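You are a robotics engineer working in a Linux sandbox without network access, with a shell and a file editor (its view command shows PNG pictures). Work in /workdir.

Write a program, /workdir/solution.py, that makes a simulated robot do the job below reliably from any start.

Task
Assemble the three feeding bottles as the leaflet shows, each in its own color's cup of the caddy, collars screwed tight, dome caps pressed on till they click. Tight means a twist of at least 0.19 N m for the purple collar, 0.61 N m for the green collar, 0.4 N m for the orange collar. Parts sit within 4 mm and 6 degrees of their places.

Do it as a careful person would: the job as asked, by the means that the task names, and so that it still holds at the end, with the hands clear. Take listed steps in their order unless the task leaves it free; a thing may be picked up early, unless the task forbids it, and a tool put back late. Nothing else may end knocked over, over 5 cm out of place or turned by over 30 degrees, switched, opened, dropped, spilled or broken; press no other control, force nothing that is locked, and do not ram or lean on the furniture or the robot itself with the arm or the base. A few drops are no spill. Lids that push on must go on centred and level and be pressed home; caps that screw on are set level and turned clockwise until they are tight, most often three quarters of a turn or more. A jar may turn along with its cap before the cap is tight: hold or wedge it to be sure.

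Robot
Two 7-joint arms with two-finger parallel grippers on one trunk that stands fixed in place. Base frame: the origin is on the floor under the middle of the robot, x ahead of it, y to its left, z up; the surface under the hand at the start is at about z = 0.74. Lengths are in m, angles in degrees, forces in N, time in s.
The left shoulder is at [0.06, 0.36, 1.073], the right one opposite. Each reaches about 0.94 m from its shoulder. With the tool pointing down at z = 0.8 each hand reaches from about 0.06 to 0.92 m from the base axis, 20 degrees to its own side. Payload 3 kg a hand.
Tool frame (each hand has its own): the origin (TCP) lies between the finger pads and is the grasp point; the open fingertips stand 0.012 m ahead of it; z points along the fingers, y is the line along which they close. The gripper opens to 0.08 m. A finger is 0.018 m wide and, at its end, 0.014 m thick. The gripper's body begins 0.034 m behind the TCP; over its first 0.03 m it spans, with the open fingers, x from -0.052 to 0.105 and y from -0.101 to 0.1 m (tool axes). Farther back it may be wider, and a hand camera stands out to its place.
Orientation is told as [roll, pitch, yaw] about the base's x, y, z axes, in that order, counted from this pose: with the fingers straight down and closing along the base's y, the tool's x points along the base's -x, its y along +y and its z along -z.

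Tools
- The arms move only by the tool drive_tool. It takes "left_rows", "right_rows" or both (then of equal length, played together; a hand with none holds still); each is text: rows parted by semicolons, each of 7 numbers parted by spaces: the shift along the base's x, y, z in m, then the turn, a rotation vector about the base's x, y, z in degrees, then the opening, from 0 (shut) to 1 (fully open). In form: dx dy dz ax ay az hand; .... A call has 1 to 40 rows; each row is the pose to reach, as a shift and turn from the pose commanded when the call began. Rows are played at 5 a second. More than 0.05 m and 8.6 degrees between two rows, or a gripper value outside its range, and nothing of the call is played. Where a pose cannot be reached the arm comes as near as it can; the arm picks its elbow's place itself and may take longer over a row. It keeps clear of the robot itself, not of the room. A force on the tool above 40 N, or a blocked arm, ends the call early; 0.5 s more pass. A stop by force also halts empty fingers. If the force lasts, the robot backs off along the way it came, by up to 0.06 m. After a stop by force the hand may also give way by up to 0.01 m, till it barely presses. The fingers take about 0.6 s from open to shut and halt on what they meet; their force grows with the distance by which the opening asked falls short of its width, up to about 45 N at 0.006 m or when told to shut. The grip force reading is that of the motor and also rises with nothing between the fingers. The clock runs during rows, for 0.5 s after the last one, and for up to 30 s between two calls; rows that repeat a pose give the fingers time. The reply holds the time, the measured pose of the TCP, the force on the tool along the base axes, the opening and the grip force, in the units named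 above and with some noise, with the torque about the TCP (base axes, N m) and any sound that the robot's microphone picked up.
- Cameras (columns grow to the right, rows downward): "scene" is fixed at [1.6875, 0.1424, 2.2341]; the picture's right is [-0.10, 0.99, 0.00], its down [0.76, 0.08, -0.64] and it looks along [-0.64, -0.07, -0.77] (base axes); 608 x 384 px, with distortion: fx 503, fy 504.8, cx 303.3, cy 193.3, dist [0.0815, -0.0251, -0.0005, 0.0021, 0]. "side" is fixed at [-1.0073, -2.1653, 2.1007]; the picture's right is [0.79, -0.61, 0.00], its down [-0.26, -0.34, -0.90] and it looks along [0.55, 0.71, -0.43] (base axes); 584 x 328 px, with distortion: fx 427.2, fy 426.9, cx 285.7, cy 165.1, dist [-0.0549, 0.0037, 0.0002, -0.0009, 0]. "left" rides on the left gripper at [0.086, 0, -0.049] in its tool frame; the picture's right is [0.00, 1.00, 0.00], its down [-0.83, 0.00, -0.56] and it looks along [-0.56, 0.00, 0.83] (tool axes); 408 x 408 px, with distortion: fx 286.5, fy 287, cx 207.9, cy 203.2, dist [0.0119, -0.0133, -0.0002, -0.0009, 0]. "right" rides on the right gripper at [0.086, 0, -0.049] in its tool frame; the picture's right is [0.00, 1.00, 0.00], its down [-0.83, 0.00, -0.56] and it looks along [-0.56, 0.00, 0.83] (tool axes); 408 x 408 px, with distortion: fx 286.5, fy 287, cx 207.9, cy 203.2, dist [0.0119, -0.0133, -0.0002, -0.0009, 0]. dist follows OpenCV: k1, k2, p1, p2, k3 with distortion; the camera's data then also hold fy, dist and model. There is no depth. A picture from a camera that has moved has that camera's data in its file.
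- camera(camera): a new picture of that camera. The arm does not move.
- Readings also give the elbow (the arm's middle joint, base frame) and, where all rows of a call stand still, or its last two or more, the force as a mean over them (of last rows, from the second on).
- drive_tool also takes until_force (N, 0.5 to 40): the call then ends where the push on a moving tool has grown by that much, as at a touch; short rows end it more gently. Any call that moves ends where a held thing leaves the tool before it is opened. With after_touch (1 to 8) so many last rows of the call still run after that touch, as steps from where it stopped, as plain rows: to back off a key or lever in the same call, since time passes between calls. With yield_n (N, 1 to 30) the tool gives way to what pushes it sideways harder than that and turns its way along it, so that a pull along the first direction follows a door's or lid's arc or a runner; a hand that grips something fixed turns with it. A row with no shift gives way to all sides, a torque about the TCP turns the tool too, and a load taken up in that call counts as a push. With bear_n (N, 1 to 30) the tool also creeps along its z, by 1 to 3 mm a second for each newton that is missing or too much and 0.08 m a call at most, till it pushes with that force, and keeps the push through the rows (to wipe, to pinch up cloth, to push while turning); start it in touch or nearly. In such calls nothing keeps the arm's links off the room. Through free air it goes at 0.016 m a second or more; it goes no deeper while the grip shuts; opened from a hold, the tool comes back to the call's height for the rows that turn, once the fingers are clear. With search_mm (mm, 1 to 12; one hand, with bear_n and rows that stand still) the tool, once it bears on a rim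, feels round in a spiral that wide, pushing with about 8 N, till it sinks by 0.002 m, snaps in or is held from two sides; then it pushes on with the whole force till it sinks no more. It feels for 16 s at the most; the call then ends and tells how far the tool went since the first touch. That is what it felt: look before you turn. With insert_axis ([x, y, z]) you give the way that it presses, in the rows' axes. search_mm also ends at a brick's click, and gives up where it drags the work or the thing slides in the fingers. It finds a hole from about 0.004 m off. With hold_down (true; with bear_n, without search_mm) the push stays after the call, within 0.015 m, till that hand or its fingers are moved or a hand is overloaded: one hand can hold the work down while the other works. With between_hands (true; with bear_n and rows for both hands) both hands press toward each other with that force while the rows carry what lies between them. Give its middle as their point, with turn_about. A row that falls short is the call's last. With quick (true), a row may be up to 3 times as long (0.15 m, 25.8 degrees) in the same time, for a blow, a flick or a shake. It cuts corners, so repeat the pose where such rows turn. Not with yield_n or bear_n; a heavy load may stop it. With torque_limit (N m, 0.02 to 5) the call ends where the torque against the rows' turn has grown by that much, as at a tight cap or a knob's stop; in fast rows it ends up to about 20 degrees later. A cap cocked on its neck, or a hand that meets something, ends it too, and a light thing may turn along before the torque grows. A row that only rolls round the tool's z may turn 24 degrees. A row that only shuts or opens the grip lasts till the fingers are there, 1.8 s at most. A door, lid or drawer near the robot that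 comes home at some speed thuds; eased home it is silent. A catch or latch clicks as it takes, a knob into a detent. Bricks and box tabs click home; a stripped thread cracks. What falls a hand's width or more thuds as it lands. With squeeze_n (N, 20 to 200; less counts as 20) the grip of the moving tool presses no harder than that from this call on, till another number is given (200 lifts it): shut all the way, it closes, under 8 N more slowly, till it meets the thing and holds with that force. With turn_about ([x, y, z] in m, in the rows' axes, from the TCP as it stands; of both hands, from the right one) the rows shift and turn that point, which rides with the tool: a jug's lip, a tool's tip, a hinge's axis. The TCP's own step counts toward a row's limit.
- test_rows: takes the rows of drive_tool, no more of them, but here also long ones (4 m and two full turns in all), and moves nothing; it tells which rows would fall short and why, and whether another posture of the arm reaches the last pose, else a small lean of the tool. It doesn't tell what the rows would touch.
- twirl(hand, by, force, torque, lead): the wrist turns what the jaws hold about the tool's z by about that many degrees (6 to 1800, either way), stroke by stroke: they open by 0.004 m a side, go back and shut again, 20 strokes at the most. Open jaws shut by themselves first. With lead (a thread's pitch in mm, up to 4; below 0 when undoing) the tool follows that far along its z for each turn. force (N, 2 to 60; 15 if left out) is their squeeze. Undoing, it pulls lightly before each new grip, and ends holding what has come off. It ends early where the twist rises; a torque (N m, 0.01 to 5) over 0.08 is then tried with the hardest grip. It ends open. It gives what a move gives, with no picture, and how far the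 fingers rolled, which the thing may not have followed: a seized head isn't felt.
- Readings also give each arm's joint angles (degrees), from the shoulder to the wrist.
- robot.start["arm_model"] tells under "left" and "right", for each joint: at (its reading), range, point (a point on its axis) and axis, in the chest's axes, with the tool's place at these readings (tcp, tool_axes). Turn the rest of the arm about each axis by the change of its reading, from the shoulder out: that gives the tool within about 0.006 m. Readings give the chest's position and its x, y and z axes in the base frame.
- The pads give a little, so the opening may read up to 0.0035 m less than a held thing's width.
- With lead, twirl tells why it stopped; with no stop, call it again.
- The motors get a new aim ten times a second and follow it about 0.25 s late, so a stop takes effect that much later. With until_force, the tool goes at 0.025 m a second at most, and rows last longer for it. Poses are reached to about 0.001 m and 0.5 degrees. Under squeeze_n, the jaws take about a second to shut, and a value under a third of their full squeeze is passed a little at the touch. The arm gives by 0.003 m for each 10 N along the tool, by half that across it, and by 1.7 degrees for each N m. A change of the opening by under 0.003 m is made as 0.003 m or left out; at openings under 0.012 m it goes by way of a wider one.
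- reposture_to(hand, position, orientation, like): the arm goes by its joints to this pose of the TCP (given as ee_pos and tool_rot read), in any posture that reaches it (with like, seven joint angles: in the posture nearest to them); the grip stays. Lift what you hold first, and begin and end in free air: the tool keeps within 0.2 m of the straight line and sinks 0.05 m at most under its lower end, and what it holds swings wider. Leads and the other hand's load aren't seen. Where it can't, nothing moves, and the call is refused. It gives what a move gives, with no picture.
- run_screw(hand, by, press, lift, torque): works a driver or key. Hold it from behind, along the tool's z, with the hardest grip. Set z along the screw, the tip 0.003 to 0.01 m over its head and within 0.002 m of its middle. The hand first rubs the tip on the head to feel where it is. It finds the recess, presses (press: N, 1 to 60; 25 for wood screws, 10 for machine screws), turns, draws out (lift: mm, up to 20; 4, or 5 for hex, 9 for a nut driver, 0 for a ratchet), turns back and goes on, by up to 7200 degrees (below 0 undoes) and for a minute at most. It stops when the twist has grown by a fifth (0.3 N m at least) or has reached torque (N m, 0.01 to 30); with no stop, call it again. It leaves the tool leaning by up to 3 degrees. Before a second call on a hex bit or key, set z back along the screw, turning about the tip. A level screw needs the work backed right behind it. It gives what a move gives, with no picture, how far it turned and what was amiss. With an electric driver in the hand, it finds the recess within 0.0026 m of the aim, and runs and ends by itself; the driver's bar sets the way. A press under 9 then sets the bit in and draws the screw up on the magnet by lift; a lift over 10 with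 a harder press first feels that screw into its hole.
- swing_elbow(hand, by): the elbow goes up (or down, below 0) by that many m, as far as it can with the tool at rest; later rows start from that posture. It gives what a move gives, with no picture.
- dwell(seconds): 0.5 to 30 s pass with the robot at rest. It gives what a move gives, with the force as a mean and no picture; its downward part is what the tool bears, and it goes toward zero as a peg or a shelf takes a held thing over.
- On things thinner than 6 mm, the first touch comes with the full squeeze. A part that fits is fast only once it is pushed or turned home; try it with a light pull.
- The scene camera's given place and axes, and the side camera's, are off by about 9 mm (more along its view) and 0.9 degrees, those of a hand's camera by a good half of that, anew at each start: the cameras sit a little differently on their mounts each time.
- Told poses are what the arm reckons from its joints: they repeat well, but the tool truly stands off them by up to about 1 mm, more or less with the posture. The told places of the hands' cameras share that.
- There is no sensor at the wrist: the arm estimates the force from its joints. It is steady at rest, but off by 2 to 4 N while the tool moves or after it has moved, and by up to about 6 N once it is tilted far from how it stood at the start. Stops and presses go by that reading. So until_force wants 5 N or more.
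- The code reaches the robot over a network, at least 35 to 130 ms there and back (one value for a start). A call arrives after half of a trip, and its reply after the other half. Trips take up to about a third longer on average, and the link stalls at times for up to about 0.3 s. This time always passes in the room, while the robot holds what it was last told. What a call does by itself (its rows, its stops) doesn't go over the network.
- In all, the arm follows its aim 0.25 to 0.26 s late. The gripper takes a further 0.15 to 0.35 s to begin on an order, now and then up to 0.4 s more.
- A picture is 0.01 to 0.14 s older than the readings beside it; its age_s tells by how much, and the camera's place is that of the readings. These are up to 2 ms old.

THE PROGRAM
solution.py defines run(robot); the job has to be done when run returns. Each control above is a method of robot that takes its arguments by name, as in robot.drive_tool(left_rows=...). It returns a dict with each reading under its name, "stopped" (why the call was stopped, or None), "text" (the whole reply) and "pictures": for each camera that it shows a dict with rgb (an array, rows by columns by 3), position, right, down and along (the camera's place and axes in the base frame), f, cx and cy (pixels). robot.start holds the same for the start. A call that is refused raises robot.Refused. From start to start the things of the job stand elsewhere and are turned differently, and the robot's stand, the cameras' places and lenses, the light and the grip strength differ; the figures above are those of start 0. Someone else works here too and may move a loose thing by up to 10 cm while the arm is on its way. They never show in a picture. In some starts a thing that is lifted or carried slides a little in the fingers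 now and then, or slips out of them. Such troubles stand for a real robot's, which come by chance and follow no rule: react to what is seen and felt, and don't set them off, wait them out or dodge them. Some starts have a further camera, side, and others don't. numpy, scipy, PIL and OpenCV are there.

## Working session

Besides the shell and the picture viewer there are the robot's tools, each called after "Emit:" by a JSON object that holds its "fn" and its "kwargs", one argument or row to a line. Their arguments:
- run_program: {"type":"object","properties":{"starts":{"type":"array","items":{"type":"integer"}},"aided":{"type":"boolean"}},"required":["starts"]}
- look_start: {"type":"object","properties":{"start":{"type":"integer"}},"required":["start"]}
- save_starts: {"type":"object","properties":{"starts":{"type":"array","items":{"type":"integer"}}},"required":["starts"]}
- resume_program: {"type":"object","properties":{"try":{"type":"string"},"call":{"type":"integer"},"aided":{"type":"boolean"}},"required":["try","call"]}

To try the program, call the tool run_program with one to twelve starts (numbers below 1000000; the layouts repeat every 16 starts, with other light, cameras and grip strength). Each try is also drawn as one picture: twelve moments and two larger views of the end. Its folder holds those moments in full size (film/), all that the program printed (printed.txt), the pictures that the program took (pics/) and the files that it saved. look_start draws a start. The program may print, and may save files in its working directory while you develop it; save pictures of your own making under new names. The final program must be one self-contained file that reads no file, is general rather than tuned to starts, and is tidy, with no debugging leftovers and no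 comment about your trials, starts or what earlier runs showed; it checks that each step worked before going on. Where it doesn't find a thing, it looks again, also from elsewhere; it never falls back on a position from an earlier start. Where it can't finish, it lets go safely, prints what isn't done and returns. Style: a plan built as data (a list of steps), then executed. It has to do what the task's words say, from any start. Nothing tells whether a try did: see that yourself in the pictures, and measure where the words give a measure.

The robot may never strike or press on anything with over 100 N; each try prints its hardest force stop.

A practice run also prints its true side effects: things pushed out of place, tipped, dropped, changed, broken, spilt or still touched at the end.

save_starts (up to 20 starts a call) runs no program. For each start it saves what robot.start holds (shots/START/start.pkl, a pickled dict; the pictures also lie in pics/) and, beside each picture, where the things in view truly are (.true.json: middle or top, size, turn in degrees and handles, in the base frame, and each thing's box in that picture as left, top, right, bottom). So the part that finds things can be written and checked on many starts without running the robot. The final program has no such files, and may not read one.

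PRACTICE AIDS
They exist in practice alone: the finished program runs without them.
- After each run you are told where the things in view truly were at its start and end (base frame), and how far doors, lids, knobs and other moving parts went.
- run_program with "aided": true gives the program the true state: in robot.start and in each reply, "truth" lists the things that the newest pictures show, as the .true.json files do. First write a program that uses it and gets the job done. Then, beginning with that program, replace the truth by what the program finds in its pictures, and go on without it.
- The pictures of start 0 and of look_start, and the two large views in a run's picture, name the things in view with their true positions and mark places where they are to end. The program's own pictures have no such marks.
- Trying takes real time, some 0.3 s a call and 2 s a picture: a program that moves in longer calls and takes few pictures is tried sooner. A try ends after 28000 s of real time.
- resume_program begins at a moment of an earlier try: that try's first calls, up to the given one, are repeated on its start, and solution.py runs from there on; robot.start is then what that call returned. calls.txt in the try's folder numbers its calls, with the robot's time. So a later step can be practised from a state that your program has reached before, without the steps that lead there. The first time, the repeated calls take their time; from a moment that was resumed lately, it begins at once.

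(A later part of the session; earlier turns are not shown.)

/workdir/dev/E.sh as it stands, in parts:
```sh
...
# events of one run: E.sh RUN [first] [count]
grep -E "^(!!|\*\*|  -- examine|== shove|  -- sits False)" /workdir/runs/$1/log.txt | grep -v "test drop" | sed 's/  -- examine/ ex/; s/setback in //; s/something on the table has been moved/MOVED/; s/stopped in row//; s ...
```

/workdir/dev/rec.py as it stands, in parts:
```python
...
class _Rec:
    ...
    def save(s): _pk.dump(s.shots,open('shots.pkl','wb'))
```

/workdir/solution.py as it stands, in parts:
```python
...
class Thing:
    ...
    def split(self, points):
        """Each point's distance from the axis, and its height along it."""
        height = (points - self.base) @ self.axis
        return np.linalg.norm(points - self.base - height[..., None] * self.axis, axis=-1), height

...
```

View /workdir/dev/ends051.png

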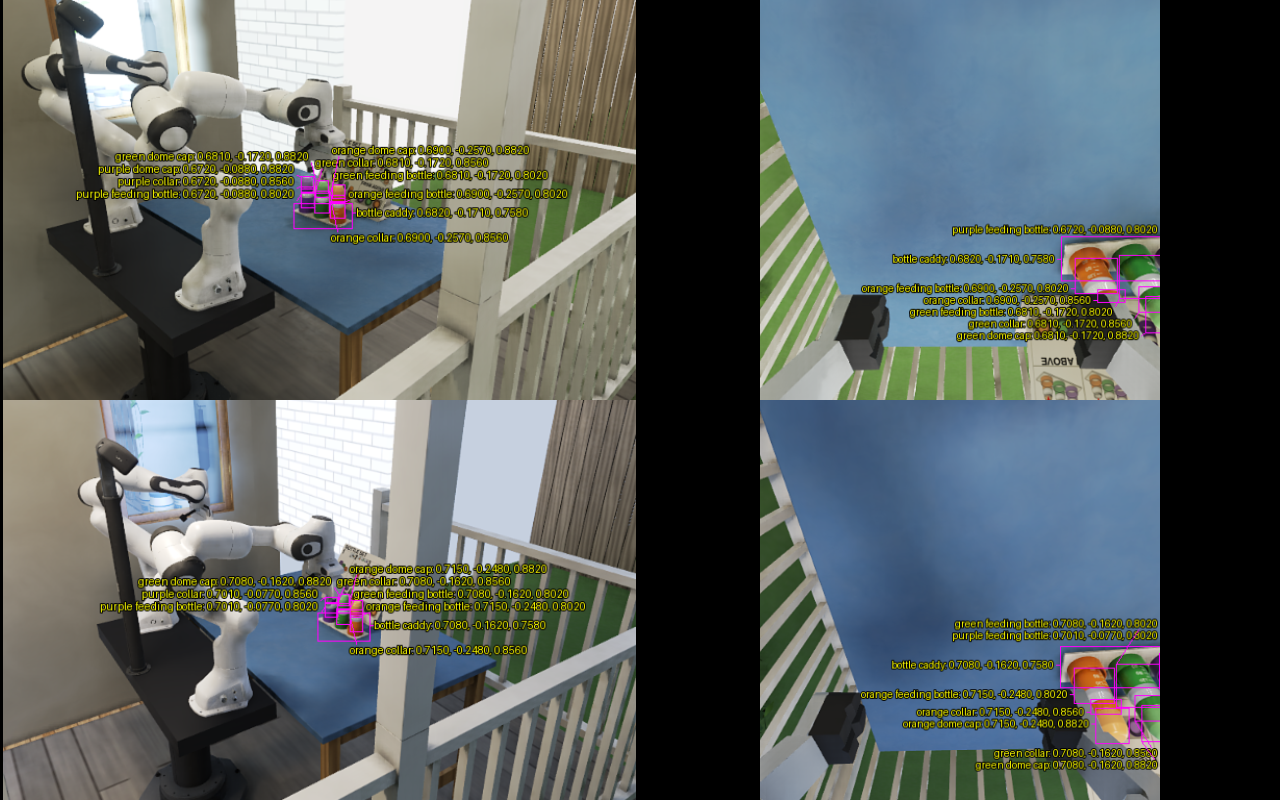

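Emit:
{"fn": "run_program", "kwargs": {
  "starts": [522,523,525,526,602,603,605,606,594,604,596,593]
}}

```text
start 522: the program ran to its end; ended at 1111 s after 698 calls; force stops 0; side effects: none; picture: runs/052_start522/film.png
truly, at the start (base frame, m): bottle caddy middle [0.739, -0.014, 0.758], turned -101.0 degrees; purple feeding bottle middle [0.551, 0.107, 0.793], turned -99.0 degrees; bottle nipple middle [0.517, 0.027, 0.762], turned -10.0 degrees; green feeding bottle middle [0.56, -0.356, 0.793], turned 86.0 degrees; bottle nipple middle [0.688, 0.167, 0.762], turned -108.0 degrees; orange feeding bottle middle [0.712, 0.303, 0.793], turned -62.0 degrees; bottle nipple middle [0.584, -0.256, 0.762], turned -119.0 degrees; purple collar middle [0.625, -0.074, 0.752], turned -92.0 degrees; purple dome cap middle [0.528, 0.336, 0.76], turned 49.0 degrees; green collar middle [0.798, 0.238, 0.752], turned -3.0 degrees; green dome cap middle [0.852, -0.292, 0.76], turned 25.0 degrees; orange collar middle [0.723, -0.293, 0.752], turned -162.0 degrees; orange dome cap middle [0.406, 0.08, 0.76], turned -23.0 degrees
truly, at the end (base frame, m): bottle caddy middle [0.74, -0.014, 0.758], turned -102.0 degrees; purple feeding bottle middle [0.756, 0.069, 0.802], turned 46.0 degrees; bottle nipple middle [0.739, -0.013, 0.872], turned 114.0 degrees; green feeding bottle middle [0.739, -0.014, 0.802], turned -113.0 degrees; bottle nipple middle [0.755, 0.069, 0.872], turned 19.0 degrees; orange feeding bottle middle [0.723, -0.097, 0.802], turned 44.0 degrees; bottle nipple middle [0.723, -0.098, 0.872], turned 33.0 degrees; purple collar middle [0.756, 0.069, 0.856], turned 143.0 degrees; purple dome cap middle [0.756, 0.069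, 0.882], turned 29.0 degrees; green collar middle [0.739, -0.014, 0.856], turned -133.0 degrees; green dome cap middle [0.739, -0.014, 0.882], turned 46.0 degrees; orange collar middle [0.723, -0.097, 0.856], turned 137.0 degrees; orange dome cap middle [0.723, -0.097, 0.882], turned -53.0 degrees
orange collar tight: stopped in row 5 (right hand): the held thing left the tool; the commanded pose is now the measured one
Done.

start 523: the program ran to its end; ended at 1019 s after 667 calls; force stops 0; side effects: none; picture: runs/052_start523/film.png
truly, at the start (base frame, m): bottle caddy middle [0.63, -0.122, 0.758], turned -82.0 degrees; purple feeding bottle middle [0.66, 0.064, 0.793], turned 12.0 degrees; bottle nipple middle [0.439, -0.482, 0.762], turned 71.0 degrees; green feeding bottle middle [0.518, -0.281, 0.793], turned 5.0 degrees; bottle nipple middle [0.643, 0.223, 0.762], turned -89.0 degrees; orange feeding bottle middle [0.774, -0.131, 0.793], turned 59.0 degrees; bottle nipple middle [0.802, -0.253, 0.762], turned -151.0 degrees; purple collar middle [0.532, -0.496, 0.752], turned -139.0 degrees; purple dome cap middle [0.567, 0.203, 0.76], turned 170.0 degrees; green collar middle [0.741, -0.005, 0.752], turned -12.0 degrees; green dome cap middle [0.853, -0.543, 0.76], turned 115.0 degrees; orange collar middle [0.791, -0.363, 0.752], turned 54.0 degrees; orange dome cap middle [0.576, 0.066, 0.76], turned 114.0 degrees
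truly, at the end (base frame, m): bottle caddy middle [0.63, -0.122, 0.758], turned -82.0 degrees; purple feeding bottle middle [0.618, -0.037, 0.802], turned 143.0 degrees; bottle nipple middle [0.641, -0.204, 0.872], turned -85.0 degrees; green feeding bottle middle [0.628, -0.123, 0.802], turned 166.0 degrees; bottle nipple middle [0.618, -0.036, 0.872], turned 29.0 degrees; orange feeding bottle middle [0.641, -0.205, 0.802], turned -143.0 degrees; bottle nipple middle [0.628, -0.122, 0.872], turned 24.0 degrees; purple collar middle [0.618, -0.037, 0.856], turned -164.0 degrees; purple dome cap middle [0.618, -0.037, 0.882], turned 153.0 degrees; green collar middle [0.628, -0.122, 0.856], turned -114.0 degrees; green dome cap middle [0.628, -0.122, 0.882], turned 172.0 degrees; orange collar middle [0.641, -0.205, 0.856], turned 12.0 degrees; orange dome cap middle [0.641, -0.205, 0.882], turned 79.0 degrees
bottle on the green cup: something on the table has been moved
Done.

start 525: the program ran to its end; ended at 994 s after 639 calls; force stops 0; side effects: none; picture: runs/052_start525/film.png
truly, at the start (base frame, m): bottle caddy middle [0.69, -0.09, 0.758], turned -90.0 degrees; purple feeding bottle middle [0.575, -0.1, 0.793], turned -162.0 degrees; bottle nipple middle [0.512, -0.185, 0.762], turned -112.0 degrees; green feeding bottle middle [0.584, -0.332, 0.793], turned -168.0 degrees; bottle nipple middle [0.783, -0.089, 0.762], turned 1.0 degrees; orange feeding bottle middle [0.673, 0.186, 0.793], turned -25.0 degrees; bottle nipple middle [0.586, -0.211, 0.762], turned 77.0 degrees; purple collar middle [0.723, -0.361, 0.752], turned 77.0 degrees; purple dome cap middle [0.481, -0.016, 0.76], turned 121.0 degrees; green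 collar middle [0.363, -0.004, 0.752], turned -138.0 degrees; green dome cap middle [0.471, -0.439, 0.76], turned 2.0 degrees; orange collar middle [0.639, -0.459, 0.752], turned 89.0 degrees; orange dome cap middle [0.399, -0.18, 0.76], turned 40.0 degrees; leaflet middle [0.927, -0.052, 0.873], turned -87.0 degrees
truly, at the end (base frame, m): bottle caddy middle [0.691, -0.09, 0.758], turned -90.0 degrees; purple feeding bottle middle [0.692, -0.004, 0.802], turned -19.0 degrees; bottle nipple middle [0.692, -0.174, 0.872], turned 46.0 degrees; green feeding bottle middle [0.69, -0.09, 0.802], turned 3.0 degrees; bottle nipple middle [0.692, -0.004, 0.872], turned 173.0 degrees; orange feeding bottle middle [0.692, -0.174, 0.802], turned 107.0 degrees; bottle nipple middle [0.69, -0.089, 0.872], turned -116.0 degrees; purple collar middle [0.692, -0.004, 0.856], turned 26.0 degrees; purple dome cap middle [0.692, -0.004, 0.882], turned 110.0 degrees; green collar middle [0.69, -0.09, 0.856], turned 126.0 degrees; green dome cap middle [0.69, -0.09, 0.882], turned 37.0 degrees; orange collar middle [0.692, -0.174, 0.856], turned 45.0 degrees; orange dome cap middle [0.692, -0.174, 0.882], turned 41.0 degrees
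Done.

start 526: the program ran to its end; ended at 1053 s after 682 calls; force stops 1, the hardest at 40 N; side effects: none; picture: runs/052_start526/film.png
truly, at the start (base frame, m): bottle caddy middle [0.499, 0.056, 0.758], turned -179.0 degrees; purple feeding bottle middle [0.705, 0.183, 0.793], turned 95.0 degrees; bottle nipple middle [0.688, -0.183, 0.762], turned 31.0 degrees; green feeding bottle middle [0.582, -0.187, 0.793], turned -69.0 degrees; bottle nipple middle [0.717, 0.048, 0.762], turned -30.0 degrees; orange feeding bottle middle [0.731, 0.451, 0.793], turned -113.0 degrees; bottle nipple middle [0.744, -0.05, 0.762], turned 60.0 degrees; purple collar middle [0.751, -0.269, 0.752], turned 86.0 degrees; purple dome cap middle [0.5, 0.189, 0.76], turned 48.0 degrees; green collar middle [0.93, 0.331, 0.752], turned -47.0 degrees; green dome cap middle [0.768, -0.141, 0.76], turned 114.0 degrees; orange collar middle [0.583, -0.325, 0.752], turned -11.0 degrees; orange dome cap middle [0.811, 0.348, 0.76], turned 8.0 degrees; leaflet middle [0.948, 0.052, 0.873], turned -94.0 degrees
truly, at the end (base frame, m): bottle caddy middle [0.498, 0.056, 0.758], turned -179.0 degrees; purple feeding bottle middle [0.582, 0.058, 0.802], turned 172.0 degrees; bottle nipple middle [0.413, 0.054, 0.872], turned -161.0 degrees; green feeding bottle middle [0.498, 0.055, 0.802], turned 77.0 degrees; bottle nipple middle [0.582, 0.059, 0.872], turned 68.0 degrees; orange feeding bottle middle [0.412, 0.054, 0.802], turned -28.0 degrees; bottle nipple middle [0.499, 0.055, 0.872], turned -145.0 degrees; purple collar middle [0.582, 0.058, 0.856], turned 38.0 degrees; purple dome cap middle [0.582, 0.058, 0.882], turned 59.0 degrees; green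 collar middle [0.498, 0.055, 0.856], turned 131.0 degrees; green dome cap middle [0.498, 0.055, 0.882], turned 141.0 degrees; orange collar middle [0.412, 0.054, 0.856], turned -55.0 degrees; orange dome cap middle [0.412, 0.054, 0.882], turned -31.0 degrees
cameras aligned: something on the table has been moved
Done.

start 602: the program ran to its end; ended at 1195 s after 749 calls; force stops 0; side effects: none; picture: runs/052_start602/film.png
truly, at the start (base frame, m): bottle caddy middle [0.739, -0.014, 0.758], turned -101.0 degrees; purple feeding bottle middle [0.551, 0.107, 0.793], turned -99.0 degrees; bottle nipple middle [0.517, 0.027, 0.762], turned -10.0 degrees; green feeding bottle middle [0.56, -0.356, 0.793], turned 86.0 degrees; bottle nipple middle [0.688, 0.167, 0.762], turned -108.0 degrees; orange feeding bottle middle [0.712, 0.303, 0.793], turned -62.0 degrees; bottle nipple middle [0.584, -0.256, 0.762], turned -119.0 degrees; purple collar middle [0.625, -0.074, 0.752], turned -92.0 degrees; purple dome cap middle [0.528, 0.336, 0.76], turned 49.0 degrees; green collar middle [0.798, 0.238, 0.752], turned -3.0 degrees; green dome cap middle [0.852, -0.292, 0.76], turned 25.0 degrees; orange collar middle [0.723, -0.293, 0.752], turned -162.0 degrees; orange dome cap middle [0.406, 0.08, 0.76], turned -23.0 degrees; leaflet middle [0.965, -0.018, 0.873], turned -92.0 degrees
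truly, at the end (base frame, m): bottle caddy middle [0.74, -0.014, 0.758], turned -102.0 degrees; purple feeding bottle middle [0.757, 0.07, 0.802], turned -72.0 degrees; bottle nipple middle [0.739, -0.013, 0.872], turned 113.0 degrees; green feeding bottle middle [0.74, -0.014, 0.802], turned -176.0 degrees; bottle nipple middle [0.757, 0.071, 0.872], turned -93.0 degrees; orange feeding bottle middle [0.722, -0.099, 0.802], turned -71.0 degrees; bottle nipple middle [0.721, -0.098, 0.872], turned -83.0 degrees; purple collar middle [0.757, 0.07, 0.856], turned 75.0 degrees; purple dome cap middle [0.757, 0.07, 0.882], turned 29.0 degrees; green collar middle [0.74, -0.014, 0.856], turned -132.0 degrees; green dome cap middle [0.74, -0.014, 0.882], turned 45.0 degrees; orange collar middle [0.722, -0.099, 0.856], turned 40.0 degrees; orange dome cap middle [0.722, -0.099, 0.882], turned -53.0 degrees
bottle on the green cup: stopped in row 4 (right hand): the held thing left the tool; the commanded pose is now the measured one
green dome clicked on: something on the table has been moved
Done.

start 603: the program ran to its end; ended at 1845 s after 1101 calls; force stops 0; side effects: none; picture: runs/052_start603/film.png
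truly, at the start (base frame, m): bottle caddy middle [0.63, -0.122, 0.758], turned -82.0 degrees; purple feeding bottle middle [0.66, 0.064, 0.793], turned 12.0 degrees; bottle nipple middle [0.439, -0.482, 0.762], turned 71.0 degrees; green feeding bottle middle [0.518, -0.281, 0.793], turned 5.0 degrees; bottle nipple middle [0.643, 0.223, 0.762], turned -89.0 degrees; orange feeding bottle middle [0.774, -0.131, 0.793], turned 59.0 degrees; bottle nipple middle [0.802, -0.253, 0.762], turned -151.0 degrees; purple collar middle [0.532, -0.496, 0.752], turned -139.0 degrees; purple dome cap middle [0.567, 0.203, 0.76], turned 170.0 degrees; green collar middle [0.741, -0.005, 0.752], turned -12.0 degrees; green dome cap middle [0.853, -0.543, 0.76], turned 115.0 degrees; orange collar middle [0.791, -0.363, 0.752], turned 54.0 degrees; orange dome cap middle [0.576, 0.066, 0.76], turned 114.0 degrees
truly, at the end (base frame, m): bottle caddy middle [0.628, -0.124, 0.758], turned -82.0 degrees; purple feeding bottle middle [0.617, -0.04, 0.802], turned 135.0 degrees; bottle nipple middle [0.639, -0.207, 0.872], turned -43.0 degrees; green feeding bottle middle [0.628, -0.125, 0.802], turned 179.0 degrees; orange feeding bottle middle [0.64, -0.207, 0.802], turned 139.0 degrees; bottle nipple middle [0.629, -0.125, 0.872], turned 18.0 degrees; purple collar middle [0.617, -0.04, 0.856], turned -165.0 degrees; purple dome cap middle [0.617, -0.04, 0.882], turned 154.0 degrees; green collar middle [0.628, -0.125, 0.856], turned -115.0 degrees; green dome cap middle [0.628, -0.125, 0.882], turned 167.0 degrees; orange collar middle [0.64, -0.207, 0.856], turned 51.0 degrees; orange dome cap middle [0.64, -0.207, 0.882], turned 79.0 degrees
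bottle on the orange cup: stopped in row 5 (right hand): the held thing left the tool; the commanded pose is now the measured one
bottle on the orange cup: stopped in row 11 (right hand): the held thing left the tool; the commanded pose is now the measured one
bottle on the orange cup: stopped in row 16 (left hand): the held thing left the tool; the commanded pose is now the measured one
orange collar tight: stopped in row 3 (right hand): the held thing left the tool; the commanded pose is now the measured one
Done.

start 605: the program ran to its end; ended at 1068 s after 670 calls; force stops 0; side effects: none; picture: runs/052_start605/film.png
truly, at the start (base frame, m): bottle caddy middle [0.69, -0.09, 0.758], turned -90.0 degrees; purple feeding bottle middle [0.575, -0.1, 0.793], turned -162.0 degrees; bottle nipple middle [0.512, -0.185, 0.762], turned -112.0 degrees; green feeding bottle middle [0.584, -0.332, 0.793], turned -168.0 degrees; bottle nipple middle [0.783, -0.089, 0.762], turned 1.0 degrees; orange feeding bottle middle [0.673, 0.186, 0.793], turned -25.0 degrees; bottle nipple middle [0.586, -0.211, 0.762], turned 77.0 degrees; purple collar middle [0.723, -0.361, 0.752], turned 77.0 degrees; purple dome cap middle [0.481, -0.016, 0.76], turned 121.0 degrees; green collar middle [0.363, -0.004, 0.752], turned -138.0 degrees; green dome cap middle [0.471, -0.439, 0.76], turned 2.0 degrees; orange collar middle [0.639, -0.459, 0.752], turned 89.0 degrees; orange dome cap middle [0.399, -0.18, 0.76], turned 40.0 degrees
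truly, at the end (base frame, m): bottle caddy middle [0.689, -0.09, 0.758], turned -90.0 degrees; purple feeding bottle middle [0.69, -0.004, 0.802], turned -25.0 degrees; bottle nipple middle [0.687, -0.176, 0.872], turned 21.0 degrees; green feeding bottle middle [0.687, -0.09, 0.802], turned -56.0 degrees; bottle nipple middle [0.69, -0.004, 0.872], turned 166.0 degrees; orange feeding bottle middle [0.687, -0.176, 0.802], turned 72.0 degrees; bottle nipple middle [0.687, -0.09, 0.872], turned 176.0 degrees; purple collar middle [0.69, -0.004, 0.856], turned 25.0 degrees; purple dome cap middle [0.69, -0.004, 0.882], turned 110.0 degrees; green collar middle [0.687, -0.09, 0.856], turned 126.0 degrees; green dome cap middle [0.687, -0.09, 0.882], turned 37.0 degrees; orange collar middle [0.687, -0.176, 0.856], turned 47.0 degrees; orange dome cap middle [0.687, -0.176, 0.882], turned 41.0 degrees
Done.

start 606: the program ran to its end; ended at 1049 s after 692 calls; force stops 0; side effects: none; picture: runs/052_start606/film.png
truly, at the start (base frame, m): bottle caddy middle [0.499, 0.056, 0.758], turned -179.0 degrees; purple feeding bottle middle [0.705, 0.183, 0.793], turned 95.0 degrees; bottle nipple middle [0.688, -0.183, 0.762], turned 31.0 degrees; green feeding bottle middle [0.582, -0.187, 0.793], turned -69.0 degrees; bottle nipple middle [0.717, 0.048, 0.762], turned -30.0 degrees; orange feeding bottle middle [0.731, 0.451, 0.793], turned -113.0 degrees; bottle nipple middle [0.744, -0.05, 0.762], turned 60.0 degrees; purple collar middle [0.751, -0.269, 0.752], turned 86.0 degrees; purple dome cap middle [0.5, 0.189, 0.76], turned 48.0 degrees; green collar middle [0.93, 0.331, 0.752], turned -47.0 degrees; green dome cap middle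 [0.768, -0.141, 0.76], turned 114.0 degrees; orange collar middle [0.583, -0.325, 0.752], turned -11.0 degrees; orange dome cap middle [0.811, 0.348, 0.76], turned 8.0 degrees
truly, at the end (base frame, m): bottle caddy middle [0.499, 0.053, 0.758], turned -177.0 degrees; purple feeding bottle middle [0.584, 0.059, 0.802], turned -139.0 degrees; bottle nipple middle [0.415, 0.048, 0.872], turned 81.0 degrees; green feeding bottle middle [0.499, 0.052, 0.802], turned 33.0 degrees; bottle nipple middle [0.584, 0.06, 0.872], turned 116.0 degrees; orange feeding bottle middle [0.414, 0.048, 0.802], turned -140.0 degrees; bottle nipple middle [0.499, 0.052, 0.872], turned 162.0 degrees; purple collar middle [0.584, 0.059, 0.856], turned 21.0 degrees; purple dome cap middle [0.584, 0.059, 0.882], turned 59.0 degrees; green collar middle [0.499, 0.052, 0.856], turned 118.0 degrees; green dome cap middle [0.499, 0.052, 0.882], turned 140.0 degrees; orange collar middle [0.414, 0.048, 0.856], turned -145.0 degrees; orange dome cap middle [0.414, 0.048, 0.882], turned -32.0 degrees
orange collar tight: the orange collar is not tight
Done.

start 594: the program ran to its end; ended at 1594 s after 965 calls; force stops 0; side effects: none; picture: runs/052_start594/film.png
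truly, at the start (base frame, m): bottle caddy middle [0.853, 0.124, 0.758], turned 93.0 degrees; purple feeding bottle middle [0.673, -0.052, 0.793], turned 84.0 degrees; bottle nipple middle [0.801, -0.319, 0.762], turned 15.0 degrees; green feeding bottle middle [0.846, -0.233, 0.793], turned 133.0 degrees; bottle nipple middle [0.718, 0.056, 0.762], turned -118.0 degrees; orange feeding bottle middle [0.584, 0.135, 0.793], turned -172.0 degrees; bottle nipple middle [0.726, -0.386, 0.762], turned -61.0 degrees; purple collar middle [0.501, 0.006, 0.752], turned 0.0 degrees; purple dome cap middle [0.805, 0.385, 0.76], turned 148.0 degrees; green collar middle [0.675, 0.335, 0.752], turned 29.0 degrees; green dome cap middle [0.651, -0.185, 0.76], turned 160.0 degrees; orange collar middle [0.719, -0.295, 0.752], turned -51.0 degrees; orange dome cap middle [0.668, 0.152, 0.76], turned 96.0 degrees
truly, at the end (base frame, m): bottle caddy middle [0.807, 0.132, 0.758], turned 72.0 degrees; purple feeding bottle middle [0.781, 0.051, 0.802], turned -107.0 degrees; bottle nipple middle [0.807, 0.132, 0.872], turned 133.0 degrees; green feeding bottle middle [0.807, 0.133, 0.802], turned -131.0 degrees; bottle nipple middle [0.782, 0.05, 0.872], turned -71.0 degrees; orange feeding bottle middle [0.835, 0.213, 0.802], turned -154.0 degrees; bottle nipple middle [0.835, 0.214, 0.872], turned 17.0 degrees; purple collar middle [0.781, 0.051, 0.856], turned 166.0 degrees; purple dome cap middle [0.781, 0.051, 0.882], turned 116.0 degrees; green collar middle [0.807, 0.133, 0.856], turned 159.0 degrees; green dome cap middle [0.807, 0.133, 0.882], turned -172.0 degrees; orange collar middle [0.835, 0.213, 0.856], turned 178.0 degrees; orange dome cap middle [0.835,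 0.213, 0.882], turned 108.0 degrees
bottle on the purple cup: stopped in row 3 (left hand): the held thing left the tool; the commanded pose is now the measured one
bottle on the purple cup: stopped in row 8 (right hand): the held thing left the tool; the commanded pose is now the measured one
bottle on the purple cup: stopped in row 3 (left hand): the held thing left the tool; the commanded pose is now the measured one
Done.

start 604: the program ran to its end; ended at 1097 s after 693 calls; force stops 0; side effects: none; picture: runs/052_start604/film.png
truly, at the start (base frame, m): bottle caddy middle [0.656, -0.051, 0.758], turned 0.0 degrees; purple feeding bottle middle [0.653, 0.134, 0.793], turned -139.0 degrees; bottle nipple middle [0.411, -0.227, 0.762], turned -66.0 degrees; green feeding bottle middle [0.476, -0.122, 0.793], turned -5.0 degrees; bottle nipple middle [0.673, 0.293, 0.762], turned 34.0 degrees; orange feeding bottle middle [0.789, 0.205, 0.793], turned -12.0 degrees; bottle nipple middle [0.676, -0.213, 0.762], turned 50.0 degrees; purple collar middle [0.774, -0.448, 0.752], turned 45.0 degrees; purple dome cap middle [0.437, -0.007, 0.76], turned -74.0 degrees; green collar middle [0.458, 0.113, 0.752], turned -38.0 degrees; green dome cap middle [0.348, -0.34, 0.76], turned -96.0 degrees; orange collar middle [0.5, -0.264, 0.752], turned 78.0 degrees; orange dome cap middle [0.581, -0.21, 0.76], turned 2.0 degrees; leaflet middle [0.919, -0.079, 0.873], turned -88.0 degrees
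truly, at the end (base frame, m): bottle caddy middle [0.658, -0.052, 0.758], turned 0.0 degrees; purple feeding bottle middle [0.571, -0.052, 0.802], turned -15.0 degrees; bottle nipple middle [0.571, -0.052, 0.872], turned 87.0 degrees; green feeding bottle middle [0.656, -0.053, 0.802], turned 145.0 degrees; bottle nipple middle [0.743, -0.052, 0.872], turned 153.0 degrees; orange feeding bottle middle [0.742, -0.051, 0.802], turned 113.0 degrees; bottle nipple middle [0.657, -0.052, 0.872], turned -139.0 degrees; purple collar middle [0.571, -0.052, 0.856], turned -14.0 degrees; purple dome cap middle [0.571, -0.052, 0.882], turned -85.0 degrees; green collar middle [0.656, -0.053, 0.856], turned -109.0 degrees; green dome cap middle [0.656, -0.053, 0.882], turned -77.0 degrees; orange collar middle [0.742, -0.051, 0.856], turned 12.0 degrees; orange dome cap middle [0.742, -0.051, 0.882], turned 10.0 degrees
bottle on the orange cup: stopped in row 4 (left hand): the held thing left the tool; the commanded pose is now the measured one
Done.

start 596: the program ran to its end; ended at 1051 s after 659 calls; force stops 0; side effects: none; picture: runs/052_start596/film.png
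truly, at the start (base frame, m): bottle caddy middle [0.466, 0.156, 0.758], turned 134.0 degrees; purple feeding bottle middle [0.608, -0.04, 0.793], turned 103.0 degrees; bottle nipple middle [0.558, -0.269, 0.762], turned -179.0 degrees; green feeding bottle middle [0.85, -0.298, 0.793], turned 36.0 degrees; bottle nipple middle [0.649, 0.194, 0.762], turned -34.0 degrees; orange feeding bottle middle [0.774, 0.34, 0.793], turned 39.0 degrees; bottle nipple middle [0.602, -0.118, 0.762], turned 71.0 degrees; purple collar middle [0.436, -0.244, 0.752], turned -71.0 degrees; purple dome cap middle [0.615, 0.344, 0.76], turned 145.0 degrees; green collar middle [0.409, 0.337, 0.752], turned -49.0 degrees; green dome cap middle [0.659, -0.229, 0.76], turned 65.0 degrees; orange collar middle [0.693, -0.416, 0.752], turned 52.0 degrees; orange dome cap middle [0.343, -0.106, 0.76], turned -172.0 degrees; leaflet middle [0.895, 0.047, 0.873], turned -88.0 degrees
truly, at the end (base frame, m): bottle caddy middle [0.467, 0.156, 0.758], turned 134.0 degrees; purple feeding bottle middle [0.525, 0.094, 0.802], turned 144.0 degrees; green feeding bottle middle [0.467, 0.157, 0.802], turned 152.0 degrees; orange feeding bottle middle [0.409, 0.217, 0.802], turned 59.0 degrees; purple collar middle [0.525, 0.094, 0.856], turned 95.0 degrees; purple dome cap middle [0.525, 0.094, 0.882], turned 117.0 degrees; green collar middle [0.467, 0.157, 0.856], turned 158.0 degrees; green dome cap middle [0.467, 0.157, 0.882], turned 123.0 degrees; orange collar middle [0.409, 0.217, 0.856], turned -67.0 degrees; orange dome cap middle [0.409, 0.217, 0.882], turned -129.0 degrees
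Done.

start 593: the program ran to its end; ended at 1120 s after 729 calls; force stops 0; side effects: none; picture: runs/052_start593/film.png
truly, at the start (base frame, m): bottle caddy middle [0.713, 0.005, 0.758], turned -101.0 degrees; purple feeding bottle middle [0.601, 0.236, 0.793], turned -83.0 degrees; bottle nipple middle [0.44, -0.191, 0.762], turned -79.0 degrees; green feeding bottle middle [0.677, -0.269, 0.793], turned -176.0 degrees; bottle nipple middle [0.556, -0.012, 0.762], turned 144.0 degrees; orange feeding bottle middle [0.737, 0.198, 0.793], turned -93.0 degrees; bottle nipple middle [0.629, -0.177, 0.762], turned 44.0 degrees; purple collar middle [0.53, -0.211, 0.752], turned -79.0 degrees; purple dome cap middle [0.442, 0.124, 0.76], turned 144.0 degrees; green collar middle [0.498, 0.229, 0.752], turned -3.0 degrees; green dome cap middle [0.726, -0.179, 0.76], turned -27.0 degrees; orange collar middle [0.764, -0.329, 0.752], turned -59.0 degrees; orange dome cap middle [0.6, 0.088, 0.76], turned -15.0 degrees
truly, at the end (base frame, m): bottle caddy middle [0.713, 0.005, 0.758], turned -101.0 degrees; purple feeding bottle middle [0.729, 0.087, 0.802], turned 51.0 degrees; bottle nipple middle [0.697, -0.078, 0.872], turned 60.0 degrees; green feeding bottle middle [0.712, 0.003, 0.802], turned -74.0 degrees; bottle nipple middle [0.73, 0.087, 0.872], turned -59.0 degrees; orange feeding bottle middle [0.697, -0.079, 0.802], turned 16.0 degrees; bottle nipple middle [0.712, 0.003, 0.872], turned 134.0 degrees; purple collar middle [0.729, 0.087, 0.856], turned -170.0 degrees; purple dome cap middle [0.729, 0.087, 0.882], turned 153.0 degrees; green collar middle [0.712, 0.003, 0.856], turned -144.0 degrees; green dome cap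 middle [0.712, 0.003, 0.882], turned -63.0 degrees; orange collar middle [0.697, -0.079, 0.856], turned -117.0 degrees; orange dome cap middle [0.697, -0.079, 0.882], turned -31.0 degrees
cameras aligned: something on the table has been moved
collar on the orange cup: the orange collar does not sit right
Done.
```

```bash
cd /workdir && python3 - <<'E'
from PIL import Image, ImageDraw
import glob
starts=[522,594,603,606,593,596]
W,H=400,253
sheet=Image.new('RGB',(W*4,H*len(starts)))
for r,s in enumerate(starts):
    fs=sorted(glob.glob(f'runs/052_start{s}/film/*.png'))
    for c,k in enumerate([4,8,10,11]):
        im=Image.open(fs[k]).convert('RGB').resize((W,H))
        ImageDraw.Draw(im).text((4,H-14),f'{s} {fs[k].split("/")[-1]}',fill=(255,255,0))
        sheet.paste(im,(c*W,r*H))
sheet.save('dev/sheet052.png')
E
for d in runs/051_* runs/052_*; do cmp -s $d/solution.py solution.py || echo "differs $d"; done
echo slips: $(cat runs/05[12]_*/printed.txt | grep -c "left the tool") in $(grep -l "left the tool" runs/05[12]_*/printed.txt | wc -l) starts
cat runs/05[12]_*/printed.txt | sed -E 's/stopped in row [0-9]+ \([a-z]+ hand\): //; s/; the commanded.*//; s/purple|green|orange/X/g' | sort | uniq -c | sort -rn
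grep -n -i -E "trial|start [0-9]|debug|TODO|truth|pickle|open\(|imwrite|\.save" solution.py
```

```text
slips: 14 in 9 starts
     24 Done.
     12 bottle on the X cup: the held thing left the tool
      3 cameras aligned: something on the table has been moved
      2 bottle on the X cup: something on the table has been moved
      2 X collar tight: the held thing left the tool
      1 nipple on the X cup: the fingers do not hold the nipple
      1 nipple on the X cup: something on the table has been moved
      1 collar on the X cup: the X collar does not sit right
      1 collar on the X cup: something on the table has been moved
      1 caddy within reach: something on the table has been moved
      1 X dome clicked on: something on the table has been moved
      1 X collar tight: the X collar is not tight
1387:                        trial = self.fit_caddy(views, 0.025, 25.0, cup.colour)
1388:                        best = max(best, trial, key=lambda copies: copies[0].score)
```

View /workdir/dev/sheet052.png

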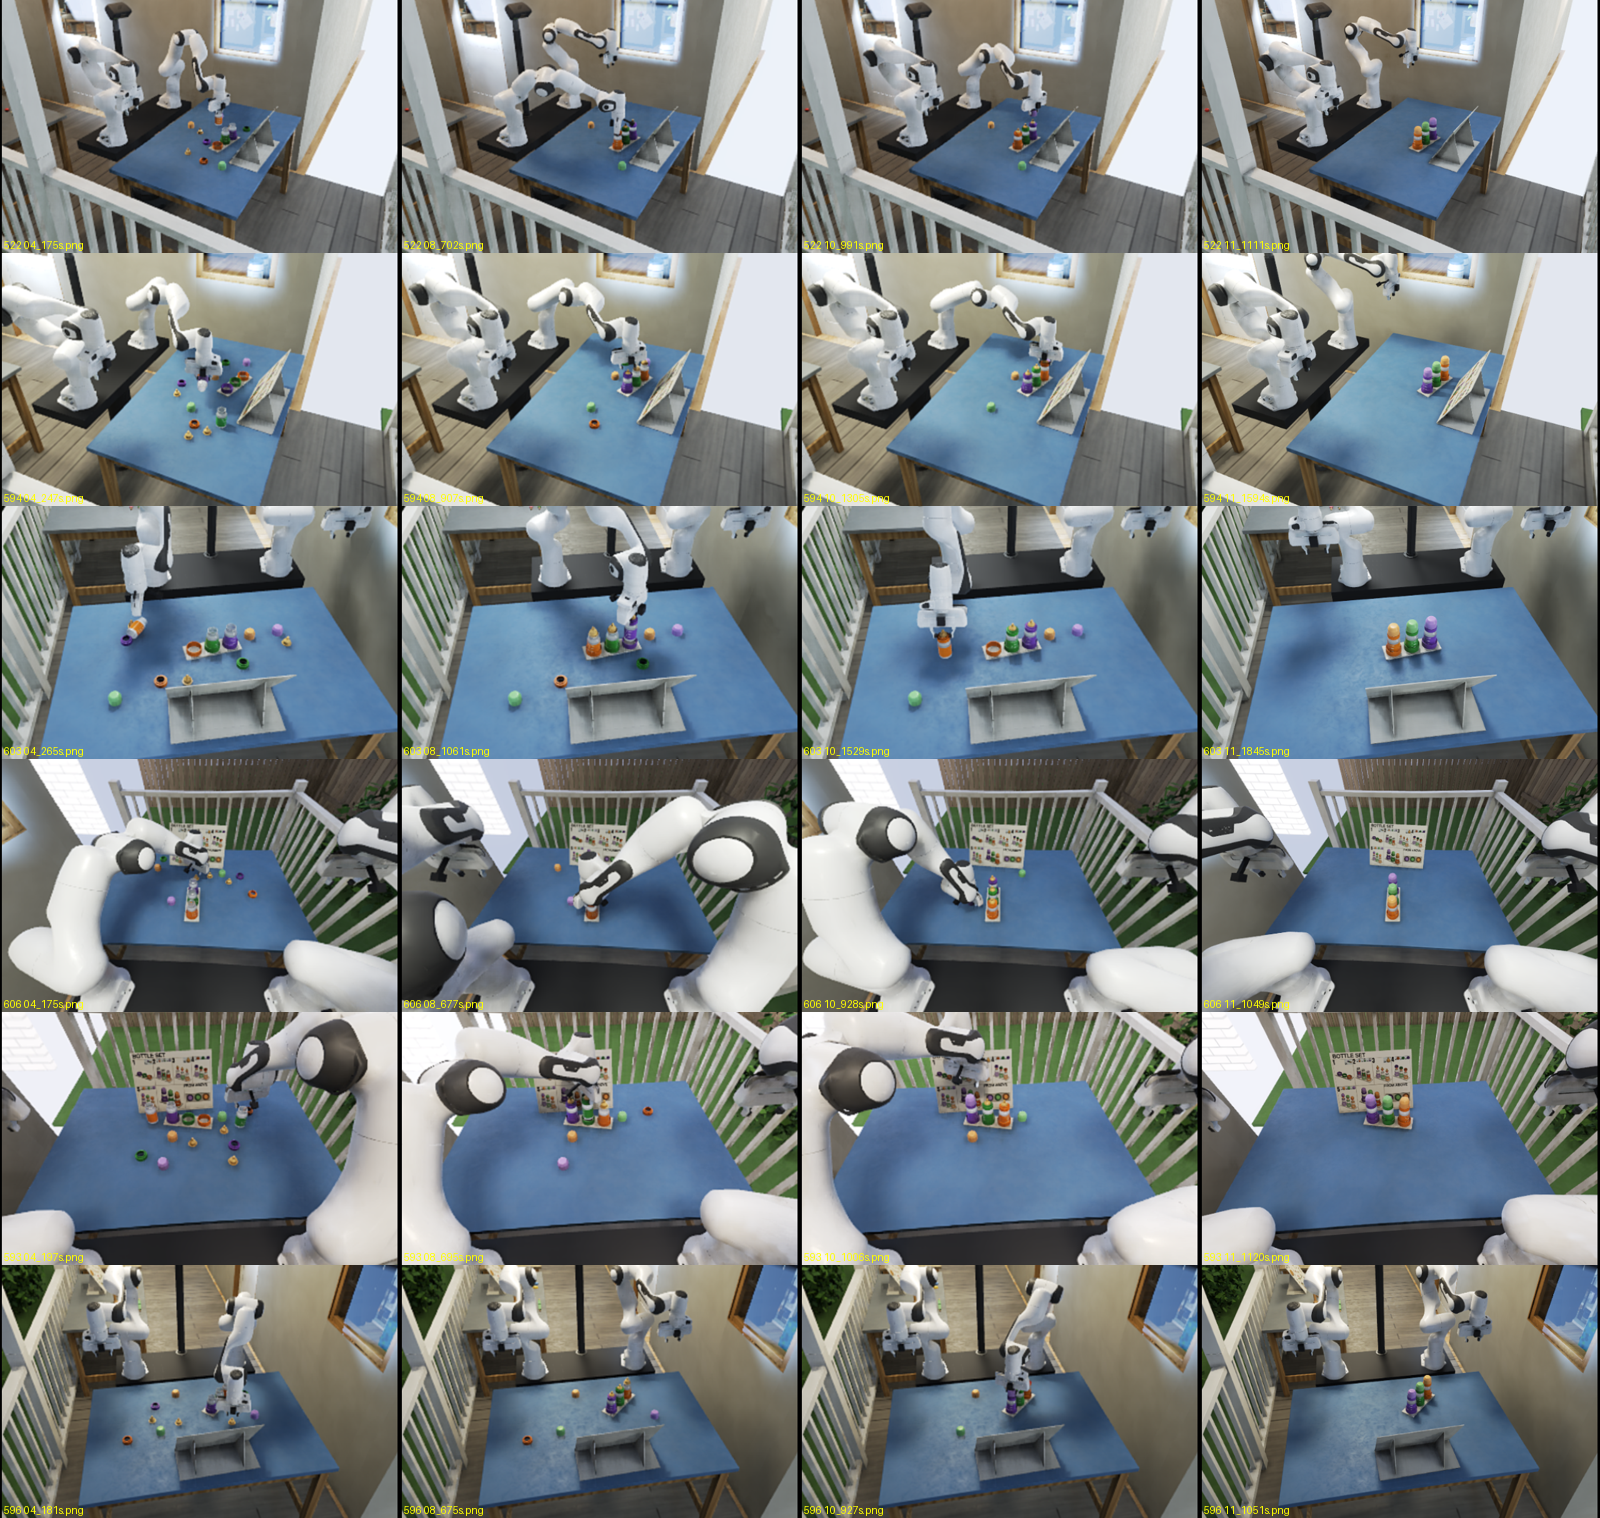

